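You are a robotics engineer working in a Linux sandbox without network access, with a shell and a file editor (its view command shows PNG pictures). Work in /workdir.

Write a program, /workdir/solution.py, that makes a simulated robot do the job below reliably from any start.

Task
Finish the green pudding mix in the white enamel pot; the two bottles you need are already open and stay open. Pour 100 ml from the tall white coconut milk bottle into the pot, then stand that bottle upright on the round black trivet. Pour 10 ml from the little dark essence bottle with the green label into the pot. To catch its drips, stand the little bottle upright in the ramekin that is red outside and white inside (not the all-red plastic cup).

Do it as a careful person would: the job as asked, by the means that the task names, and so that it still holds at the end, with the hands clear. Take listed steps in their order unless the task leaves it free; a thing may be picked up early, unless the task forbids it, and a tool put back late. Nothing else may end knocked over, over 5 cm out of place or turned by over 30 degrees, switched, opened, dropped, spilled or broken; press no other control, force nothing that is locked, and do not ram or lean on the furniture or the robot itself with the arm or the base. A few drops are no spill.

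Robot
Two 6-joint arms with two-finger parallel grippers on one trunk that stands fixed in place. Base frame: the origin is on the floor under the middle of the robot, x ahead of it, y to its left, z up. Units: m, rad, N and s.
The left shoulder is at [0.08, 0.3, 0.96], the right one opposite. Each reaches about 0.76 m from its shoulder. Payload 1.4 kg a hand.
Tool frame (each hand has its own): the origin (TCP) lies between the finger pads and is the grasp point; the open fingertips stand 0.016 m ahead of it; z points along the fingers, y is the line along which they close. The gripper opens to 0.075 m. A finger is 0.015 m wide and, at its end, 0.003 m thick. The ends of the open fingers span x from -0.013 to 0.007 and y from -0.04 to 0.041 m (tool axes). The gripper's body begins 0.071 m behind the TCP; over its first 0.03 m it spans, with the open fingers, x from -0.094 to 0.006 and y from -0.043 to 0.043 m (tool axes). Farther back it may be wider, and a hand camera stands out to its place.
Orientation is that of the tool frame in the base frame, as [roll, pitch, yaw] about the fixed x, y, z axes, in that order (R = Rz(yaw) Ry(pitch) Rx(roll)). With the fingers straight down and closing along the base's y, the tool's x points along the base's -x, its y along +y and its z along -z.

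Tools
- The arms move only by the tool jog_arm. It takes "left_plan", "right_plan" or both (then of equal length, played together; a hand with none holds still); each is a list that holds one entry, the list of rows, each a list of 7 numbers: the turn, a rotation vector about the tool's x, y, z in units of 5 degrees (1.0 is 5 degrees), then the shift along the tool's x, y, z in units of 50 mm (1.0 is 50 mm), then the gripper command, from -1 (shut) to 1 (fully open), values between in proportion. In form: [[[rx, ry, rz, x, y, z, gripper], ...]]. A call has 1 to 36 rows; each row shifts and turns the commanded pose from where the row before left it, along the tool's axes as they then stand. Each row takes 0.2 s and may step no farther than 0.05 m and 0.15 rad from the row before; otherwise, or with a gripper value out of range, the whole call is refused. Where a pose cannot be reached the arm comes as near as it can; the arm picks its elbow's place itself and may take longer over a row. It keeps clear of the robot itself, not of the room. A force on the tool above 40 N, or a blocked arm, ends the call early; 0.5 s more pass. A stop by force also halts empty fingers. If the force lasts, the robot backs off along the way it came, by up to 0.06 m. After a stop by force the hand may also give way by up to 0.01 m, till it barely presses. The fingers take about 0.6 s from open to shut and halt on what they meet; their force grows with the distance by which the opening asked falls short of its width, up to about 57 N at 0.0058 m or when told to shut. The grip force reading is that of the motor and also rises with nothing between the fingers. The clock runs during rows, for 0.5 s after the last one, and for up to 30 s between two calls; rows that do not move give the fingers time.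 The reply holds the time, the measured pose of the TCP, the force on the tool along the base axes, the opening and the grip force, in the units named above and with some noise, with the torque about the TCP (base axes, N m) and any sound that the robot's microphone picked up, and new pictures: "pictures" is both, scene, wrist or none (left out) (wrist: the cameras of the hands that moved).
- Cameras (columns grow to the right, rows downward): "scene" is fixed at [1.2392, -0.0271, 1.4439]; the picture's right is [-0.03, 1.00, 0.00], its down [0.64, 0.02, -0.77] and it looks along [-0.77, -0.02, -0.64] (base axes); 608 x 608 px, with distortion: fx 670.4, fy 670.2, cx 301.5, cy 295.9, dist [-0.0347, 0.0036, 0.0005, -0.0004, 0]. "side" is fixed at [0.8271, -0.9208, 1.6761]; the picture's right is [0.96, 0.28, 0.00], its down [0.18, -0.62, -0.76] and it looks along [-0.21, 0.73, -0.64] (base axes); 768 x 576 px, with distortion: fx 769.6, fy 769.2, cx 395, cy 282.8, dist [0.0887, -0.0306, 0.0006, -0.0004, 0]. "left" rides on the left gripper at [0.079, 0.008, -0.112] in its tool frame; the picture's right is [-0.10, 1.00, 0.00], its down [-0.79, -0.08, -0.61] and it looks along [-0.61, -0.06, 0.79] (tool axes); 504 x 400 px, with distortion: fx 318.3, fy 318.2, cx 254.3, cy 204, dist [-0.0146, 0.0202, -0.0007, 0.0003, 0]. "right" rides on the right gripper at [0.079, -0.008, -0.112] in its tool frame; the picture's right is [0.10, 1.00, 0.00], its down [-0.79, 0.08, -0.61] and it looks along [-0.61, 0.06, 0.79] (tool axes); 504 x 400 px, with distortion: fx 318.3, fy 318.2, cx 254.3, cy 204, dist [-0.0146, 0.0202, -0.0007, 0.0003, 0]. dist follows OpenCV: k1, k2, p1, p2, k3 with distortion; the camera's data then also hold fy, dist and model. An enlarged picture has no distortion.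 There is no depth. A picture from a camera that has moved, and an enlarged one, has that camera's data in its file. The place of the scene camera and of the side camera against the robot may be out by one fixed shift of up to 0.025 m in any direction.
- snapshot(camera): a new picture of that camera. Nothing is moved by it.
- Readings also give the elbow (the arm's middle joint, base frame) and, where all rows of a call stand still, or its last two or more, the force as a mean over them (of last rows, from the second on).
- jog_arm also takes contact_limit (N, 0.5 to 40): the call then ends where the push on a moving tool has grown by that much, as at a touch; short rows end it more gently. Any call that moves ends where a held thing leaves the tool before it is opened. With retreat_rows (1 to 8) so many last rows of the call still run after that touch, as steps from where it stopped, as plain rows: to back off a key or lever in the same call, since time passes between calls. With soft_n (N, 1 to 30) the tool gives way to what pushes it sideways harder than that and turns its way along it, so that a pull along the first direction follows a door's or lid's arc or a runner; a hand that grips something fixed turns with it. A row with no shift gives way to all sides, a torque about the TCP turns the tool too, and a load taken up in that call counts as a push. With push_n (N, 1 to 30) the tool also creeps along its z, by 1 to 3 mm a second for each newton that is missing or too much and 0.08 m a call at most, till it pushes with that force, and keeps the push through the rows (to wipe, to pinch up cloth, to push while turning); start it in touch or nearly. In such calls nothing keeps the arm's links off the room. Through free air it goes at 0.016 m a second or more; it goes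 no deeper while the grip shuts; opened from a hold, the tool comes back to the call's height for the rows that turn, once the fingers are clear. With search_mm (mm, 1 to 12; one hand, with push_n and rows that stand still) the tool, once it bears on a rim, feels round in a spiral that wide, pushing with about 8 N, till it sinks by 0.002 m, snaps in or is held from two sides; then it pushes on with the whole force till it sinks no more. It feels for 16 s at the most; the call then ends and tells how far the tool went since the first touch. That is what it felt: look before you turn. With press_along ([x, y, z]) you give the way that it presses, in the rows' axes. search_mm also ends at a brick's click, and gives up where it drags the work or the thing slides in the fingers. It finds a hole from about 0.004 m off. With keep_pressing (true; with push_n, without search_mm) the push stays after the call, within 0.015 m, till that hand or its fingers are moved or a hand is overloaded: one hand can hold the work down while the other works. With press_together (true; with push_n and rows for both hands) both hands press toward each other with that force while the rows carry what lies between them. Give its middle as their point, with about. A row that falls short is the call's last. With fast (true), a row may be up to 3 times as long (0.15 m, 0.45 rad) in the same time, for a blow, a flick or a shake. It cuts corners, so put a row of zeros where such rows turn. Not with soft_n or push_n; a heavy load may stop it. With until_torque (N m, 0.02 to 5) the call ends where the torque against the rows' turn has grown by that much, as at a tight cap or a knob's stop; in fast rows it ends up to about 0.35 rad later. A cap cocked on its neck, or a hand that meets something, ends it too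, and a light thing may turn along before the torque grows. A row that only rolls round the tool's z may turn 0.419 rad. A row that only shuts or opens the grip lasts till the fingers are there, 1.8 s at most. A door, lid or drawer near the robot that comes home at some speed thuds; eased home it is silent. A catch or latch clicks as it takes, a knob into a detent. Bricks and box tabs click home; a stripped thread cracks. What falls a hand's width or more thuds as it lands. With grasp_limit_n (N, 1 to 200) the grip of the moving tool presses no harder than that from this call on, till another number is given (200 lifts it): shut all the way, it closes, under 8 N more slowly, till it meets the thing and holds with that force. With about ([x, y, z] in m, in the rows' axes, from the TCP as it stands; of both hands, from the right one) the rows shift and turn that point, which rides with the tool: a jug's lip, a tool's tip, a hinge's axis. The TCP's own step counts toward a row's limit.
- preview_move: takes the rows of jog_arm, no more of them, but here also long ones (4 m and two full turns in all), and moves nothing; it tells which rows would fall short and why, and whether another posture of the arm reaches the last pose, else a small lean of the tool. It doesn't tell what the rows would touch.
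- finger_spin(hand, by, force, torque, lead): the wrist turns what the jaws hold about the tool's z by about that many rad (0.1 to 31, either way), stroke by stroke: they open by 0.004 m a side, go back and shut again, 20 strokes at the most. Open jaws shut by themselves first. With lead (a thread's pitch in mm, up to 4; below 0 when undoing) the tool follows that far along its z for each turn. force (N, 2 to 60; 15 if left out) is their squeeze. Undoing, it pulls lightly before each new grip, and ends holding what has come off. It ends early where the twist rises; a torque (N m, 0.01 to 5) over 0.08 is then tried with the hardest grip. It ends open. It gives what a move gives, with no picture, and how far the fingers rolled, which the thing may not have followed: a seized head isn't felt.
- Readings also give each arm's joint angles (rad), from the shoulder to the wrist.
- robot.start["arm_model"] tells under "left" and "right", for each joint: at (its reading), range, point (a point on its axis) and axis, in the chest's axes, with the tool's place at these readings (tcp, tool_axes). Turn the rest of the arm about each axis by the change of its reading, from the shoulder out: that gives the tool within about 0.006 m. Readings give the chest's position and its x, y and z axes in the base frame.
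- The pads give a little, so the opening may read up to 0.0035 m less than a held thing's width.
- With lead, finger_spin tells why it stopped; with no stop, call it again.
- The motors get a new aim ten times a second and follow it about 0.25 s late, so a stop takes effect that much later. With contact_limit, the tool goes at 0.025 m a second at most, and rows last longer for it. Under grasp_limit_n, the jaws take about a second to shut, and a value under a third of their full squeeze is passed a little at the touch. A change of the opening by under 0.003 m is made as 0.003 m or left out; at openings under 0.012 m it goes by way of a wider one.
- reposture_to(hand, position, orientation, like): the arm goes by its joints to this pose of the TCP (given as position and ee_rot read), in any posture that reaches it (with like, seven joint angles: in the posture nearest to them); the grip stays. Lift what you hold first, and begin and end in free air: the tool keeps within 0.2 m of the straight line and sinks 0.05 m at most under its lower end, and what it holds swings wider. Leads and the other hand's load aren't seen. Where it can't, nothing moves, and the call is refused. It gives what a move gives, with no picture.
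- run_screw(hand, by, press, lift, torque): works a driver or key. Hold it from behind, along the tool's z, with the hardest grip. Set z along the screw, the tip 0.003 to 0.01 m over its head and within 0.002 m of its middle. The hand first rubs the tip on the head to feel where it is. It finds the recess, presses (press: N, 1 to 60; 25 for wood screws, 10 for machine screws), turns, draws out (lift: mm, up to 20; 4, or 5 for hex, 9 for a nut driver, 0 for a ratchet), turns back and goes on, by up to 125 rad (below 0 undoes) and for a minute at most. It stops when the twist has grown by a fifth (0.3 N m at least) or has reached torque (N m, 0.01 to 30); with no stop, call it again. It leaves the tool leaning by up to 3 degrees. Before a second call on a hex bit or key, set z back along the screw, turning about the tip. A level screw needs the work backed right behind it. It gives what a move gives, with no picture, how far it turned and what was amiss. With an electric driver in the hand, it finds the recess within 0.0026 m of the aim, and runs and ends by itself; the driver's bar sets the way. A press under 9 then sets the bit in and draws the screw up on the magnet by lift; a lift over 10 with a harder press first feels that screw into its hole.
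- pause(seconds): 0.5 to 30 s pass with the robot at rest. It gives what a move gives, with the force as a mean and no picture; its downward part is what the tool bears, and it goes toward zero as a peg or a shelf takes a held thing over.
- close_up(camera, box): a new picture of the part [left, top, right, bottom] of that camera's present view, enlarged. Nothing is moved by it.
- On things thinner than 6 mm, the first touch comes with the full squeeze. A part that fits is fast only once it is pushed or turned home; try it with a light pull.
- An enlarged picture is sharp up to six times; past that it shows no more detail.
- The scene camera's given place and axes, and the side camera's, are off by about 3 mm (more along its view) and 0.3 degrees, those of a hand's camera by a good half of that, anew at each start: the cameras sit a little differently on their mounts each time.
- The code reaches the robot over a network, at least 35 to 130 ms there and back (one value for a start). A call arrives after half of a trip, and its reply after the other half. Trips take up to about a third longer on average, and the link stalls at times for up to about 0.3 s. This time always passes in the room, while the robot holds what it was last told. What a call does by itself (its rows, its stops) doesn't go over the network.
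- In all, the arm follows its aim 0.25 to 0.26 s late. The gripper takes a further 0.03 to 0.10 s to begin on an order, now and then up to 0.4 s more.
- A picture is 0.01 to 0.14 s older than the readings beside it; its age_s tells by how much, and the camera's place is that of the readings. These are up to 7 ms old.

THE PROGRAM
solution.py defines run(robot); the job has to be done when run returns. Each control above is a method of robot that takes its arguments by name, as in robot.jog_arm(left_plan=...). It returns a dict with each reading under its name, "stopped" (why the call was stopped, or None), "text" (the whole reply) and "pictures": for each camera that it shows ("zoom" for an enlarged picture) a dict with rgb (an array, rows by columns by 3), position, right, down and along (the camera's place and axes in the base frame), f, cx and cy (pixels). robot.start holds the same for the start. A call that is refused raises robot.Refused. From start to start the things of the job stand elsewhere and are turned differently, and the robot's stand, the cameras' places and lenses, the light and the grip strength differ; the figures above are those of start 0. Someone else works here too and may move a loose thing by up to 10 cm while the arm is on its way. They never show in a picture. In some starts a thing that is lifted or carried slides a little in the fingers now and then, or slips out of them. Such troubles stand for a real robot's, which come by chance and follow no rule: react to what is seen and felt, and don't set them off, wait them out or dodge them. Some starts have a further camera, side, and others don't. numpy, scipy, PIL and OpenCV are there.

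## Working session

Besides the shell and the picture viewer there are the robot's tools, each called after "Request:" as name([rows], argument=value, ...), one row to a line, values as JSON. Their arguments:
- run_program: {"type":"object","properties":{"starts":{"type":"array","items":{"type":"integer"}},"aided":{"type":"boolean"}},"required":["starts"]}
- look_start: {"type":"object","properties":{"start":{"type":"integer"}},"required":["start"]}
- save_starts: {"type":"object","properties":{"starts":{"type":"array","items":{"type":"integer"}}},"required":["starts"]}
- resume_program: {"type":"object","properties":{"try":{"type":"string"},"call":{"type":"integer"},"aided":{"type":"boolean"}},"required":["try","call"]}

Start 0 reads:
time_s: 0.0
left_position: [0.3938, 0.3004, 0.8909]
left_ee_rot: [-3.134, -0.014, 3.14]
left_wrist_force: [-0.6, 0.0, -0.3]
left_torque: [-0.02, 0.0, 0.03]
left_width: 0.0749
left_grip_force: 0.1
left_joint angles: [-0.005, 0.461, 0.0, 1.614, 1.08, 1.564, -0.005]
left_elbow: [0.1971, 0.3011, 1.196]
right_position: [0.3983, -0.2991, 0.8844]
right_ee_rot: [-3.135, 0.005, -3.131]
right_wrist_force: [-0.1, 0.1, 0.2]
right_torque: [0.0, 0.02, -0.03]
right_width: 0.0749
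right_grip_force: 0.1
right_joint angles: [0.005, 0.468, 0.0, 1.627, 1.042, 1.578, -0.003]
right_elbow: [0.1991, -0.2989, 1.1959]
chest position: [0.0, 0.0, 0.9599]
chest axes: [[1.0, 0.0, 0.0], [0.0, 1.0, 0.0], [0.0, 0.0, 1.0]]
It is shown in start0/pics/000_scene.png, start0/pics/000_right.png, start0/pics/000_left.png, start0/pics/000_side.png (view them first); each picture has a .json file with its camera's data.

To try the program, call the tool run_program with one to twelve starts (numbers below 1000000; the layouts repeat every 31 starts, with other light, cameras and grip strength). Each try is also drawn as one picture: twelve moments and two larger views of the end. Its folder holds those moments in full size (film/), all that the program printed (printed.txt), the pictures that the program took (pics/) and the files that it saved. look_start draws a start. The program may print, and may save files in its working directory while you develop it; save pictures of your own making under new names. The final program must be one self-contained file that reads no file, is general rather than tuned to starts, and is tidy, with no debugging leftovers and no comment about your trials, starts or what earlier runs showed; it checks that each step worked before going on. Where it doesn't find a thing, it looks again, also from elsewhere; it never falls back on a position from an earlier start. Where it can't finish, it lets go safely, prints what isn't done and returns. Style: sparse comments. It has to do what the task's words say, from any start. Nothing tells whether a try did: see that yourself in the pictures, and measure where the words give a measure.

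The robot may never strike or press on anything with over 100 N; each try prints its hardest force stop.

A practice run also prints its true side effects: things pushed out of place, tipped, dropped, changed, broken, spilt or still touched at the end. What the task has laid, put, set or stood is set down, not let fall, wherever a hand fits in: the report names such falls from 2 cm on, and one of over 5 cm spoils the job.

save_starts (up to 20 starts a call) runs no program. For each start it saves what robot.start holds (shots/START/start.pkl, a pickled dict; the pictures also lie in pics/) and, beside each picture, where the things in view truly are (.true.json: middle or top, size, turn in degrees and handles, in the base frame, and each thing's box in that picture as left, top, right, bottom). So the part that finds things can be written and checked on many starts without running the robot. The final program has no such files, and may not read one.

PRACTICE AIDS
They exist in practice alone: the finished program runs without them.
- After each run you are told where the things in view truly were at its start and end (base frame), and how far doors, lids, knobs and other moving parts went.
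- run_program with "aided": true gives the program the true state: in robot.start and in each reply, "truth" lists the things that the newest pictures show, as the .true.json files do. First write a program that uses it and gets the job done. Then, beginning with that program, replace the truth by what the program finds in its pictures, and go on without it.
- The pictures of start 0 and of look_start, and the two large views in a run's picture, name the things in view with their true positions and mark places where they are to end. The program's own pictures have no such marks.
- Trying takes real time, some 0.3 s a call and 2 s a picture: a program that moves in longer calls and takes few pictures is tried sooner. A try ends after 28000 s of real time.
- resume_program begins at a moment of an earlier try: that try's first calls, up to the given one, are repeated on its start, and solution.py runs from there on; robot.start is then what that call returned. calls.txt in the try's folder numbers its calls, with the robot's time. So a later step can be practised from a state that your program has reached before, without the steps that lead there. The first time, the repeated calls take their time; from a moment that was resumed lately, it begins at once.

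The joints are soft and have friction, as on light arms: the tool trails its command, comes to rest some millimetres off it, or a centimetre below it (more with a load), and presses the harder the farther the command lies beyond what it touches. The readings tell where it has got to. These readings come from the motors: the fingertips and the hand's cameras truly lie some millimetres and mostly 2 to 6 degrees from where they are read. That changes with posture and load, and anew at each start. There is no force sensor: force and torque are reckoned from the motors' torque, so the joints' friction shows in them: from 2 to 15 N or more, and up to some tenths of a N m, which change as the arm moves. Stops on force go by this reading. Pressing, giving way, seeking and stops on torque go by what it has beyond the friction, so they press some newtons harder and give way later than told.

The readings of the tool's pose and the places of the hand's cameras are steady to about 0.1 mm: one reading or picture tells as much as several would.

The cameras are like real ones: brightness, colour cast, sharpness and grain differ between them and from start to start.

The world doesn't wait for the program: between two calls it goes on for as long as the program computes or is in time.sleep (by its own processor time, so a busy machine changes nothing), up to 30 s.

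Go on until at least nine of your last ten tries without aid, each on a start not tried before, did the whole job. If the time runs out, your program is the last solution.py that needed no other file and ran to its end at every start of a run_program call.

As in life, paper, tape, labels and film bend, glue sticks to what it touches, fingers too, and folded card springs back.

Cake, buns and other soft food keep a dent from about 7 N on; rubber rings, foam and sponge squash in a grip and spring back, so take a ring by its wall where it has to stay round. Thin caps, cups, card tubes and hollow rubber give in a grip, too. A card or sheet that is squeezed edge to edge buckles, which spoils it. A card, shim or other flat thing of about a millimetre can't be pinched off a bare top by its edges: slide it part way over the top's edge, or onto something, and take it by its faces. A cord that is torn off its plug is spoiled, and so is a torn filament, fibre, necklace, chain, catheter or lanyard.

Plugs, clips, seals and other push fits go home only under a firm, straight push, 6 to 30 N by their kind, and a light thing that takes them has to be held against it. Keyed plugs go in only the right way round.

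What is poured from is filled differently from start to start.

```bash
cd /workdir; ls -laR . | head -50; cat start0/pics/*.json; nproc; free -g; python3 -V
```

```text
.:
total 16
drwxr-xr-x  4 agent agent 4096 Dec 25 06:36 .
drwxr-xr-x 22 root  root  4096 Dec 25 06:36 ..
drwxr-xr-x  2 agent agent 4096 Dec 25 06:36 pics
drwxr-xr-x  3 agent agent 4096 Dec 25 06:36 start0

./pics:
total 8
drwxr-xr-x 2 agent agent 4096 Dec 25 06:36 .
drwxr-xr-x 4 agent agent 4096 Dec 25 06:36 ..

./start0:
total 12
drwxr-xr-x 3 agent agent 4096 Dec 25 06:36 .
drwxr-xr-x 4 agent agent 4096 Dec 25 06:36 ..
drwxr-xr-x 2 agent agent 4096 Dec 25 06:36 pics

./start0/pics:
total 1888
drwxr-xr-x 2 agent agent   4096 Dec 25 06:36 .
drwxr-xr-x 3 agent agent   4096 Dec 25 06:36 ..
-rw-r--r-- 1 agent agent    279 Jan  1  1970 000_left.json
-rw-r--r-- 1 agent agent 312479 Jan  1  1970 000_left.png
-rw-r--r-- 1 agent agent    277 Jan  1  1970 000_right.json
-rw-r--r-- 1 agent agent 307137 Jan  1  1970 000_right.png
-rw-r--r-- 1 agent agent    277 Jan  1  1970 000_scene.json
-rw-r--r-- 1 agent agent 541404 Jan  1  1970 000_scene.png
-rw-r--r-- 1 agent agent    277 Jan  1  1970 000_side.json
-rw-r--r-- 1 agent agent 741264 Jan  1  1970 000_side.png
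{"position": [0.3162, 0.3099, 1.0044], "right": [0.0981, 0.9951, -0.0065], "down": [0.7948, -0.0744, 0.6022], "along": [0.5989, -0.0643, -0.7983], "f": 318.3, "cx": 254.3, "cy": 204.0, "fy": 318.2, "dist": [-0.0146, 0.0202, -0.0007, 0.0003, 0], "model": "radial", "age_s": 0.054}{"position": [0.3187, -0.3072, 0.9964], "right": [-0.1076, 0.9942, -0.005], "down": [0.783, 0.0879, 0.6159], "along": [0.6128, 0.0623, -0.7879], "f": 318.3, "cx": 254.3, "cy": 204.0, "fy": 318.2, "dist": [-0.0146, 0.0202, -0.0007, 0.0003, 0], "model": "radial", "age_s": 0.041}{"position": [1.2392, -0.0271, 1.4439], "right": [-0.0262, 0.9997, 0.0], "down": [0.6387, 0.0167, -0.7693], "along": [-0.769, -0.0201, -0.6389], "f": 670.4, "cx": 301.5, "cy": 295.9, "fy": 670.2, "dist": [-0.0347, 0.0036, 0.0005, -0.0004, 0], "model": "radial", "age_s": 0.088}{"position": [0.8271, -0.9208, 1.6761], "right": [0.9606, 0.2778, 0.0], "down": [0.1791, -0.6191, -0.7646], "along": [-0.2124, 0.7345, -0.6445], "f": 769.6, "cx": 395.0, "cy": 282.8, "fy": 769.2, "dist": [0.0887, -0.0306, 0.0006, -0.0004, 0], "model": "radial", "age_s": 0.094}2
               total        used        free      shared  buff/cache   available
Mem:               3           0           3           0           0           3
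Swap:              0           0           0
Python 3.13.15
```

View /workdir/start0/pics/000_scene.png

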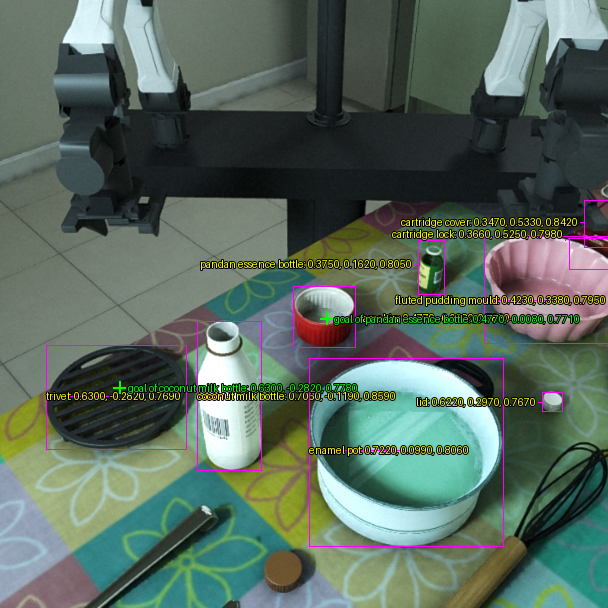

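View /workdir/start0/pics/000_side.png

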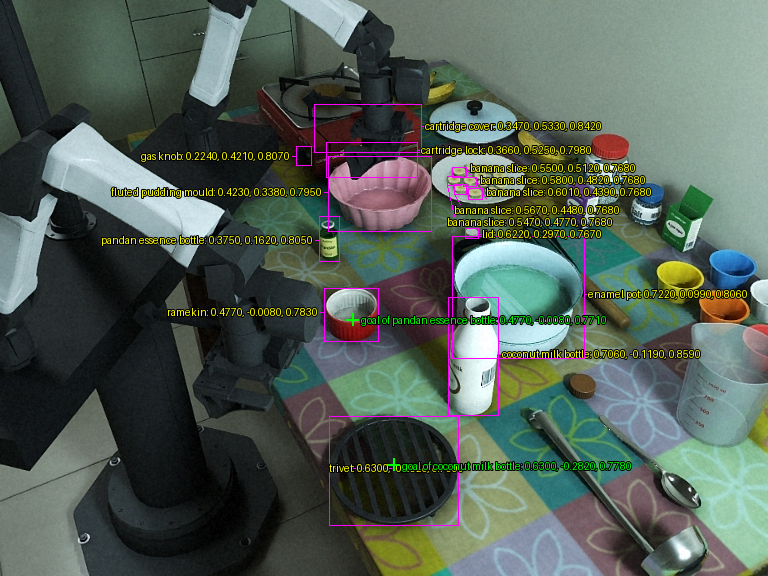

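View /workdir/start0/pics/000_left.png

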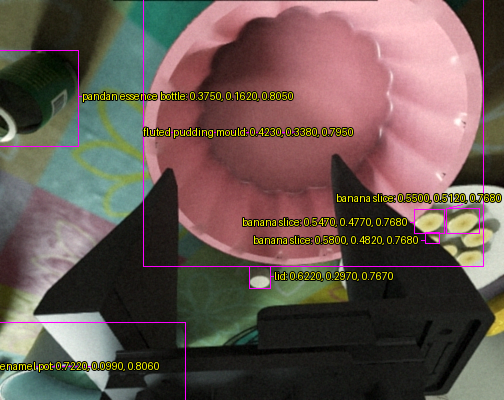

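View /workdir/start0/pics/000_right.png

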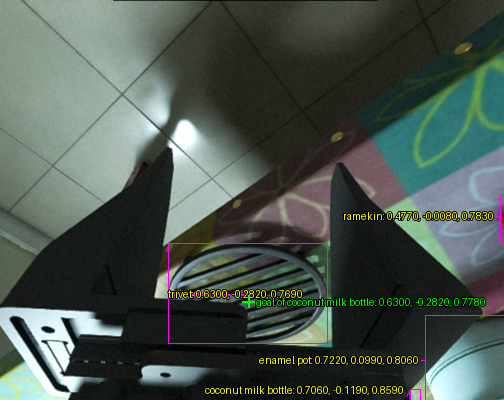

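Request:
save_starts(starts=[0,1,2,3,4,5,6,7,8,9,10,11,12,13,14,15,16,17,18,19])

```text
shots/0: start.pkl, pics/000_scene.true.json, pics/000_right.true.json, pics/000_left.true.json, pics/000_side.true.json
shots/1: start.pkl, pics/000_scene.true.json, pics/000_right.true.json, pics/000_left.true.json, pics/000_side.true.json
shots/2: start.pkl, pics/000_scene.true.json, pics/000_right.true.json, pics/000_left.true.json, pics/000_side.true.json
shots/3: start.pkl, pics/000_scene.true.json, pics/000_right.true.json, pics/000_left.true.json, pics/000_side.true.json
shots/4: start.pkl, pics/000_scene.true.json, pics/000_right.true.json, pics/000_left.true.json, pics/000_side.true.json
shots/5: start.pkl, pics/000_scene.true.json, pics/000_right.true.json, pics/000_left.true.json, pics/000_side.true.json
shots/6: start.pkl, pics/000_scene.true.json, pics/000_right.true.json, pics/000_left.true.json, pics/000_side.true.json
shots/7: start.pkl, pics/000_scene.true.json, pics/000_right.true.json, pics/000_left.true.json, pics/000_side.true.json
shots/8: start.pkl, pics/000_scene.true.json, pics/000_right.true.json, pics/000_left.true.json, pics/000_side.true.json
shots/9: start.pkl, pics/000_scene.true.json, pics/000_right.true.json, pics/000_left.true.json, pics/000_side.true.json
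shots/10: start.pkl, pics/000_scene.true.json, pics/000_right.true.json, pics/000_left.true.json, pics/000_side.true.json
shots/11: start.pkl, pics/000_scene.true.json, pics/000_right.true.json, pics/000_left.true.json, pics/000_side.true.json
shots/12: start.pkl, pics/000_scene.true.json, pics/000_right.true.json, pics/000_left.true.json, pics/000_side.true.json
shots/13: start.pkl, pics/000_scene.true.json, pics/000_right.true.json, pics/000_left.true.json, pics/000_side.true.json
shots/14: start.pkl, pics/000_scene.true.json, pics/000_right.true.json, pics/000_left.true.json, pics/000_side.true.json
shots/15: start.pkl, pics/000_scene.true.json, pics/000_right.true.json, pics/000_left.true.json, pics/000_side.true.json
shots/16: start.pkl, pics/000_scene.true.json, pics/000_right.true.json, pics/000_left.true.json, pics/000_side.true.json
shots/17: start.pkl, pics/000_scene.true.json, pics/000_right.true.json, pics/000_left.true.json, pics/000_side.true.json
shots/18: start.pkl, pics/000_scene.true.json, pics/000_right.true.json, pics/000_left.true.json, pics/000_side.true.json
shots/19: start.pkl, pics/000_scene.true.json, pics/000_right.true.json, pics/000_left.true.json, pics/000_side.true.json
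```

Request:
save_starts(starts=[20,21,22,23,24,25,26,27,28,29,30,31,32,33,34,35,36,37,38,39])

```text
shots/20: start.pkl, pics/000_scene.true.json, pics/000_right.true.json, pics/000_left.true.json, pics/000_side.true.json
shots/21: start.pkl, pics/000_scene.true.json, pics/000_right.true.json, pics/000_left.true.json, pics/000_side.true.json
shots/22: start.pkl, pics/000_scene.true.json, pics/000_right.true.json, pics/000_left.true.json, pics/000_side.true.json
shots/23: start.pkl, pics/000_scene.true.json, pics/000_right.true.json, pics/000_left.true.json, pics/000_side.true.json
shots/24: start.pkl, pics/000_scene.true.json, pics/000_right.true.json, pics/000_left.true.json, pics/000_side.true.json
shots/25: start.pkl, pics/000_scene.true.json, pics/000_right.true.json, pics/000_left.true.json, pics/000_side.true.json
shots/26: start.pkl, pics/000_scene.true.json, pics/000_right.true.json, pics/000_left.true.json, pics/000_side.true.json
shots/27: start.pkl, pics/000_scene.true.json, pics/000_right.true.json, pics/000_left.true.json, pics/000_side.true.json
shots/28: start.pkl, pics/000_scene.true.json, pics/000_right.true.json, pics/000_left.true.json, pics/000_side.true.json
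shots/29: start.pkl, pics/000_scene.true.json, pics/000_right.true.json, pics/000_left.true.json, pics/000_side.true.json
shots/30: start.pkl, pics/000_scene.true.json, pics/000_right.true.json, pics/000_left.true.json, pics/000_side.true.json
shots/31: start.pkl, pics/000_scene.true.json, pics/000_right.true.json, pics/000_left.true.json, pics/000_side.true.json
shots/32: start.pkl, pics/000_scene.true.json, pics/000_right.true.json, pics/000_left.true.json, pics/000_side.true.json
shots/33: start.pkl, pics/000_scene.true.json, pics/000_right.true.json, pics/000_left.true.json, pics/000_side.true.json
shots/34: start.pkl, pics/000_scene.true.json, pics/000_right.true.json, pics/000_left.true.json, pics/000_side.true.json
shots/35: start.pkl, pics/000_scene.true.json, pics/000_right.true.json, pics/000_left.true.json, pics/000_side.true.json
shots/36: start.pkl, pics/000_scene.true.json, pics/000_right.true.json, pics/000_left.true.json, pics/000_side.true.json
shots/37: start.pkl, pics/000_scene.true.json, pics/000_right.true.json, pics/000_left.true.json, pics/000_side.true.json
shots/38: start.pkl, pics/000_scene.true.json, pics/000_right.true.json, pics/000_left.true.json, pics/000_side.true.json
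shots/39: start.pkl, pics/000_scene.true.json, pics/000_right.true.json, pics/000_left.true.json, pics/000_side.true.json
```

```bash
cd /workdir; ls -R shots/0; cat shots/0/pics/000_scene.true.json; echo; cat shots/0/pics/000_side.true.json; python3 -c "
import pickle,numpy as np
d=pickle.load(open('shots/0/start.pkl','rb'))
for k,v in d.items():
    if k=='pictures':
        for c,p in v.items():
            print(c,{a:(b if a!='rgb' else (b.shape,b.dtype)) for a,b in p.items()})
    else: print(k,repr(v))
"; pip list 2>/dev/null; which gcc g++ cc
```

```text
shots/0:
pics
start.pkl

shots/0/pics:
000_left.json
000_left.png
000_left.true.json
000_right.json
000_right.png
000_right.true.json
000_scene.json
000_scene.png
000_scene.true.json
000_side.json
000_side.png
000_side.true.json
{"time_s": 0.0, "things": [{"name": "coconut milk bottle", "centre": [0.706, -0.119, 0.859], "size": [0.068, 0.068, 0.198], "yaw": -64.0, "tilt": 0, "foot_top_z": [0.76, 0.958], "box": [197, 321, 261, 470]}, {"name": "enamel pot", "centre": [0.722, 0.099, 0.806], "size": [0.258, 0.21, 0.092], "yaw": -45.0, "tilt": 0, "foot_top_z": [0.76, 0.852], "box": [309, 358, 503, 546]}, {"name": "trivet", "top": [0.63, -0.282, 0.778], "size": [0.122, 0.122], "yaw": 121.0}, {"name": "pandan essence bottle", "centre": [0.375, 0.162, 0.805], "size": [0.035, 0.035, 0.09], "yaw": 10.0, "tilt": 0, "foot_top_z": [0.76, 0.85], "box": [418, 240, 444, 294]}, {"name": "ramekin", "centre": [0.477, -0.008, 0.783], "size": [0.09, 0.088, 0.046], "yaw": -29.0, "tilt": 0, "foot_top_z": [0.76, 0.806], "box": [293, 286, 355, 347]}, {"name": "fluted pudding mould", "centre": [0.423, 0.338, 0.795], "size": [0.208, 0.205, 0.071], "yaw": -45.0, "tilt": 0, "foot_top_z": [0.76, 0.831], "box": [484, 236, 619, 343]}, {"name":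 "gas knob", "centre": [0.224, 0.421, 0.807], "handles": [[0.218, 0.415, 0.807]], "moves": "turns", "axis": [-0.71, -0.71, 0.0], "pivot": [0.258, 0.454, 0.807], "now": 0.0, "shut_open": [0.0, 170.0]}, {"name": "cartridge cover", "centre": [0.347, 0.533, 0.842], "handles": [[0.311, 0.559, 0.853]], "moves": "turns", "axis": [0.71, 0.71, 0.0], "pivot": [0.354, 0.488, 0.822], "now": -0.0, "shut_open": [0.0, 120.0], "box": [584, 200, 619, 247]}, {"name": "cartridge lock", "centre": [0.366, 0.525, 0.798], "handles": [[0.293, 0.405, 0.788]], "moves": "slides", "axis": [-0.71, -0.71, 0.0], "now": 0.0, "shut_open": [0.0, 0.01], "box": [569, 238, 619, 269]}, {"name": "trivet", "centre": [0.63, -0.282, 0.769], "size": [0.18, 0.18, 0.018], "yaw": 121.0, "tilt": 0, "foot_top_z": [0.76, 0.778], "box": [46, 345, 186, 449]}, {"name": "banana slice", "centre": [0.567, 0.448, 0.768], "size": [0.027, 0.027, 0.007], "yaw": -167.0, "tilt": 0, "foot_top_z": [0.764, 0.771]}, {"name": "lid", "centre": [0.622, 0.297, 0.767], "size": [0.024, 0.024, 0.014], "yaw": -45.0, "tilt": 0, "foot_top_z": [0.76, 0.774], "box": [542, 392, 562, 411]}, {"name": "banana slice", "centre": [0.547, 0.477, 0.768], "size": [0.028, 0.028, 0.007], "yaw": -150.0, "tilt": 0, "foot_top_z": [0.764, 0.771]}, {"name": "banana slice", "centre": [0.601, 0.439, 0.768], "size": [0.029, 0.029, 0.007], "yaw": -178.0, "tilt": 0, "foot_top_z": [0.764, 0.771]}, {"name": "banana slice", "centre": [0.58, 0.482, 0.768], "size": [0.027, 0.027, 0.007], "yaw": -141.0, "tilt": 0, "foot_top_z": [0.764, 0.771]}, {"name": "banana slice", "centre": [0.55, 0.512, 0.768], "size": [0.029, 0.029, 0.008], "yaw": 125.0, "tilt": 0, "foot_top_z": [0.764, 0.772]}]}
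{"time_s": 0.0, "things": [{"name": "coconut milk bottle", "centre": [0.706, -0.119, 0.859], "size": [0.068, 0.068, 0.198], "yaw": -64.0, "tilt": 0, "foot_top_z": [0.76, 0.958], "box": [448, 297, 498, 415]}, {"name": "enamel pot", "centre": [0.722, 0.099, 0.806], "size": [0.258, 0.21, 0.092], "yaw": -45.0, "tilt": 0, "foot_top_z": [0.76, 0.852], "box": [452, 236, 584, 358]}, {"name": "trivet", "top": [0.63, -0.282, 0.778], "size": [0.122, 0.122], "yaw": 121.0}, {"name": "pandan essence bottle", "centre": [0.375, 0.162, 0.805], "size": [0.035, 0.035, 0.09], "yaw": 10.0, "tilt": 0, "foot_top_z": [0.76, 0.85], "box": [319, 216, 339, 261]}, {"name": "ramekin", "centre": [0.477, -0.008, 0.783], "size": [0.09, 0.088, 0.046], "yaw": -29.0, "tilt": 0, "foot_top_z": [0.76, 0.806], "box": [324, 288, 378, 341]}, {"name": "fluted pudding mould", "centre": [0.423, 0.338, 0.795], "size": [0.208, 0.205, 0.071], "yaw": -45.0, "tilt": 0, "foot_top_z": [0.76, 0.831], "box": [328, 156, 431, 231]}, {"name": "gas knob", "centre": [0.224, 0.421, 0.807], "handles": [[0.218, 0.415, 0.807]], "moves": "turns", "axis": [-0.71, -0.71, 0.0], "pivot": [0.258, 0.454, 0.807], "now": 0.0, "shut_open": [0.0, 170.0], "box": [296, 146, 311, 165]}, {"name": "cartridge cover", "centre": [0.347, 0.533, 0.842], "handles": [[0.311, 0.559, 0.853]], "moves": "turns", "axis": [0.71, 0.71, 0.0], "pivot": [0.354, 0.488, 0.822], "now": -0.0, "shut_open": [0.0, 120.0], "box": [314, 104, 421, 152]}, {"name": "cartridge lock", "centre": [0.366, 0.525, 0.798], "handles": [[0.293, 0.405, 0.788]], "moves": "slides", "axis": [-0.71, -0.71, 0.0], "now": 0.0, "shut_open": [0.0, 0.01], "box": [326, 142, 417, 177]}, {"name": "trivet", "centre": [0.63, -0.282, 0.769], "size": [0.18, 0.18, 0.018], "yaw": 121.0, "tilt": 0, "foot_top_z":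 [0.76, 0.778], "box": [329, 416, 458, 525]}, {"name": "banana slice", "centre": [0.567, 0.448, 0.768], "size": [0.027, 0.027, 0.007], "yaw": -167.0, "tilt": 0, "foot_top_z": [0.764, 0.771], "box": [454, 184, 466, 194]}, {"name": "lid", "centre": [0.622, 0.297, 0.767], "size": [0.024, 0.024, 0.014], "yaw": -45.0, "tilt": 0, "foot_top_z": [0.76, 0.774], "box": [465, 228, 478, 238]}, {"name": "banana slice", "centre": [0.547, 0.477, 0.768], "size": [0.028, 0.028, 0.007], "yaw": -150.0, "tilt": 0, "foot_top_z": [0.764, 0.771], "box": [447, 176, 461, 185]}, {"name": "banana slice", "centre": [0.601, 0.439, 0.768], "size": [0.029, 0.029, 0.007], "yaw": -178.0, "tilt": 0, "foot_top_z": [0.764, 0.771], "box": [468, 188, 482, 199]}, {"name": "banana slice", "centre": [0.58, 0.482, 0.768], "size": [0.027, 0.027, 0.007], "yaw": -141.0, "tilt": 0, "foot_top_z": [0.764, 0.771], "box": [463, 177, 476, 186]}, {"name": "banana slice", "centre": [0.55, 0.512, 0.768], "size": [0.029, 0.029, 0.008], "yaw": 125.0, "tilt": 0, "foot_top_z": [0.764, 0.772], "box": [452, 167, 466, 177]}]}stopped None
text 'time_s: 0.0\nleft_position: [0.3938, 0.3004, 0.8909]\nleft_ee_rot: [-3.134, -0.014, 3.14]\nleft_wrist_force: [-0.6, 0.0, -0.3]\nleft_torque: [-0.02, 0.0, 0.03]\nleft_width: 0.0749\nleft_grip_force: 0.1\nleft_joint angles: [-0.005, 0.461, 0.0, 1.614, 1.08, 1.564, -0.005]\nleft_elbow: [0.1971, 0.3011, 1.196]\nright_position: [0.3983, -0.2991, 0.8844]\nright_ee_rot: [-3.135, 0.005, -3.131]\nright_wrist_force: [-0.1, 0.1, 0.2]\nright_torque: [0.0, 0.02, -0.03]\nright_width: 0.0749\nright_grip_force: 0.1\nright_joint angles: [0.005, 0.468, 0.0, 1.627, 1.042, 1.578, -0.003]\nright_elbow: [0.1991, -0.2989, 1.1959]\nchest position: [0.0, 0.0, 0.9599]\nchest axes: [[1.0, 0.0, 0.0], [0.0, 1.0, 0.0], [0.0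, 0.0, 1.0]]'
time_s 0.0
left_position [0.3938, 0.3004, 0.8909]
left_ee_rot [-3.134, -0.014, 3.14]
left_wrist_force [-0.6, 0.0, -0.3]
left_torque [-0.02, 0.0, 0.03]
left_width 0.0749
left_grip_force 0.1
left_joint angles [-0.005, 0.461, 0.0, 1.614, 1.08, 1.564, -0.005]
left_elbow [0.1971, 0.3011, 1.196]
right_position [0.3983, -0.2991, 0.8844]
right_ee_rot [-3.135, 0.005, -3.131]
right_wrist_force [-0.1, 0.1, 0.2]
right_torque [0.0, 0.02, -0.03]
right_width 0.0749
right_grip_force 0.1
right_joint angles [0.005, 0.468, 0.0, 1.627, 1.042, 1.578, -0.003]
right_elbow [0.1991, -0.2989, 1.1959]
chest position [0.0, 0.0, 0.9599]
chest axes [[1.0, 0.0, 0.0], [0.0, 1.0, 0.0], [0.0, 0.0, 1.0]]
scene {'position': array([ 1.2392, -0.0271,  1.4439]), 'right': array([-0.0262,  0.9997,  0.    ]), 'down': array([ 0.6387,  0.0167, -0.7693]), 'along': array([-0.769 , -0.0201, -0.6389]), 'f': 670.4, 'cx': 301.5, 'cy': 295.9, 'fy': 670.2, 'dist': array([-0.0347,  0.0036,  0.0005, -0.0004,  0.    ]), 'model': 'radial', 'age_s': 0.088, 'rgb': ((608, 608, 3), dtype('uint8'))}
right {'position': array([ 0.3187, -0.3072,  0.9964]), 'right': array([-0.1076,  0.9942, -0.005 ]), 'down': array([0.783 , 0.0879, 0.6159]), 'along': array([ 0.6128,  0.0623, -0.7879]), 'f': 318.3, 'cx': 254.3, 'cy': 204.0, 'fy': 318.2, 'dist': array([-0.0146,  0.0202, -0.0007,  0.0003,  0.    ]), 'model': 'radial', 'age_s': 0.041, 'rgb': ((400, 504, 3), dtype('uint8'))}
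left {'position': array([0.3162, 0.3099, 1.0044]), 'right': array([ 0.0981,  0.9951, -0.0065]), 'down': array([ 0.7948, -0.0744,  0.6022]), 'along': array([ 0.5989, -0.0643, -0.7983]), 'f': 318.3, 'cx': 254.3, 'cy': 204.0, 'fy': 318.2, 'dist': array([-0.0146,  0.0202, -0.0007,  0.0003,  0.    ]), 'model': 'radial', 'age_s': 0.054, 'rgb': ((400, 504, 3), dtype('uint8'))}
side {'position': array([ 0.8271, -0.9208,  1.6761]), 'right': array([0.9606, 0.2778, 0.    ]), 'down': array([ 0.1791, -0.6191, -0.7646]), 'along': array([-0.2124,  0.7345, -0.6445]), 'f': 769.6, 'cx': 395.0, 'cy': 282.8, 'fy': 769.2, 'dist': array([ 0.0887, -0.0306,  0.0006, -0.0004,  0.    ]), 'model': 'radial', 'age_s': 0.094, 'rgb': ((576, 768, 3), dtype('uint8'))}
arm_model {'left': {'at': [-0.00436, 0.46112, 0.0, 1.61426, 1.07984, 1.56364, -0.00541], 'range': [[-2.58309, 3.01942], [-1.53589, 2.05949], [0.0, 0.0], [0.03491, 3.05433], [-1.53589, 1.53589], [0.03491, 3.10669], [-2.05949, 2.05949]], 'point': [[0.06, 0.3, -0.0409], [0.08, 0.3001, 0.0], [0.08, 0.3001, 0.0], [0.1974, 0.3006, 0.2364], [0.4409, 0.3017, 0.1705], [0.4794, 0.3019, 0.096], [0.4395, 0.3014, 0.0612]], 'axis': [[0.0, 0.0, -1.0], [-0.0044, 1.0, 0.0], [0.0, 0.0, 0.0], [-0.0044, 1.0, 0.0], [-0.0044, 1.0, 0.0], [0.9999, 0.0044, -0.0135], [0.0134, 0.0072, 0.9999]], 'slides': [False, False, False, False, False, False, False], 'tcp': [0.3937, 0.3005, -0.0691], 'tool_axes': [[-0.9999, 0.001, 0.0134], [0.0009, 1.0, -0.0072], [-0.0134, -0.0072, -0.9999]]}, 'right': {'at': [0.00576, 0.46722, 0.0, 1.62734, 1.04214, 1.57743, -0.00436], 'range': [[-2.58309, 3.01942], [-1.53589, 2.05949], [0.0, 0.0], [0.03491, 3.05433], [-1.53589, 1.53589], [0.03491, 3.10669], [-2.05949, 2.05949]], 'point': [[0.06, -0.3, -0.0409], [0.08, -0.2999, 0.0], [0.08, -0.2999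, 0.0], [0.1989, -0.2992, 0.2357], [0.4411, -0.2978, 0.1651], [0.4809, -0.2976, 0.0913], [0.4416, -0.298, 0.0558]], 'axis': [[0.0, 0.0, 1.0], [-0.0058, 1.0, 0.0], [0.0, 0.0, 0.0], [-0.0058, 1.0, 0.0], [-0.0058, 1.0, 0.0], [-1.0, -0.0058, -0.0049], [0.005, -0.0066, -1.0]], 'slides': [False, False, False, False, False, False, False], 'tcp': [0.3983, -0.2993, -0.0754], 'tool_axes': [[-0.9999, -0.01, -0.0049], [-0.01, 0.9999, -0.0067], [0.005, -0.0066, -1.0]]}}which: no gcc in (/usr/local/sbin:/usr/local/bin:/usr/sbin:/usr/bin:/sbin:/bin)
which: no g++ in (/usr/local/sbin:/usr/local/bin:/usr/sbin:/usr/bin:/sbin:/bin)
which: no cc in (/usr/local/sbin:/usr/local/bin:/usr/sbin:/usr/bin:/sbin:/bin)
```

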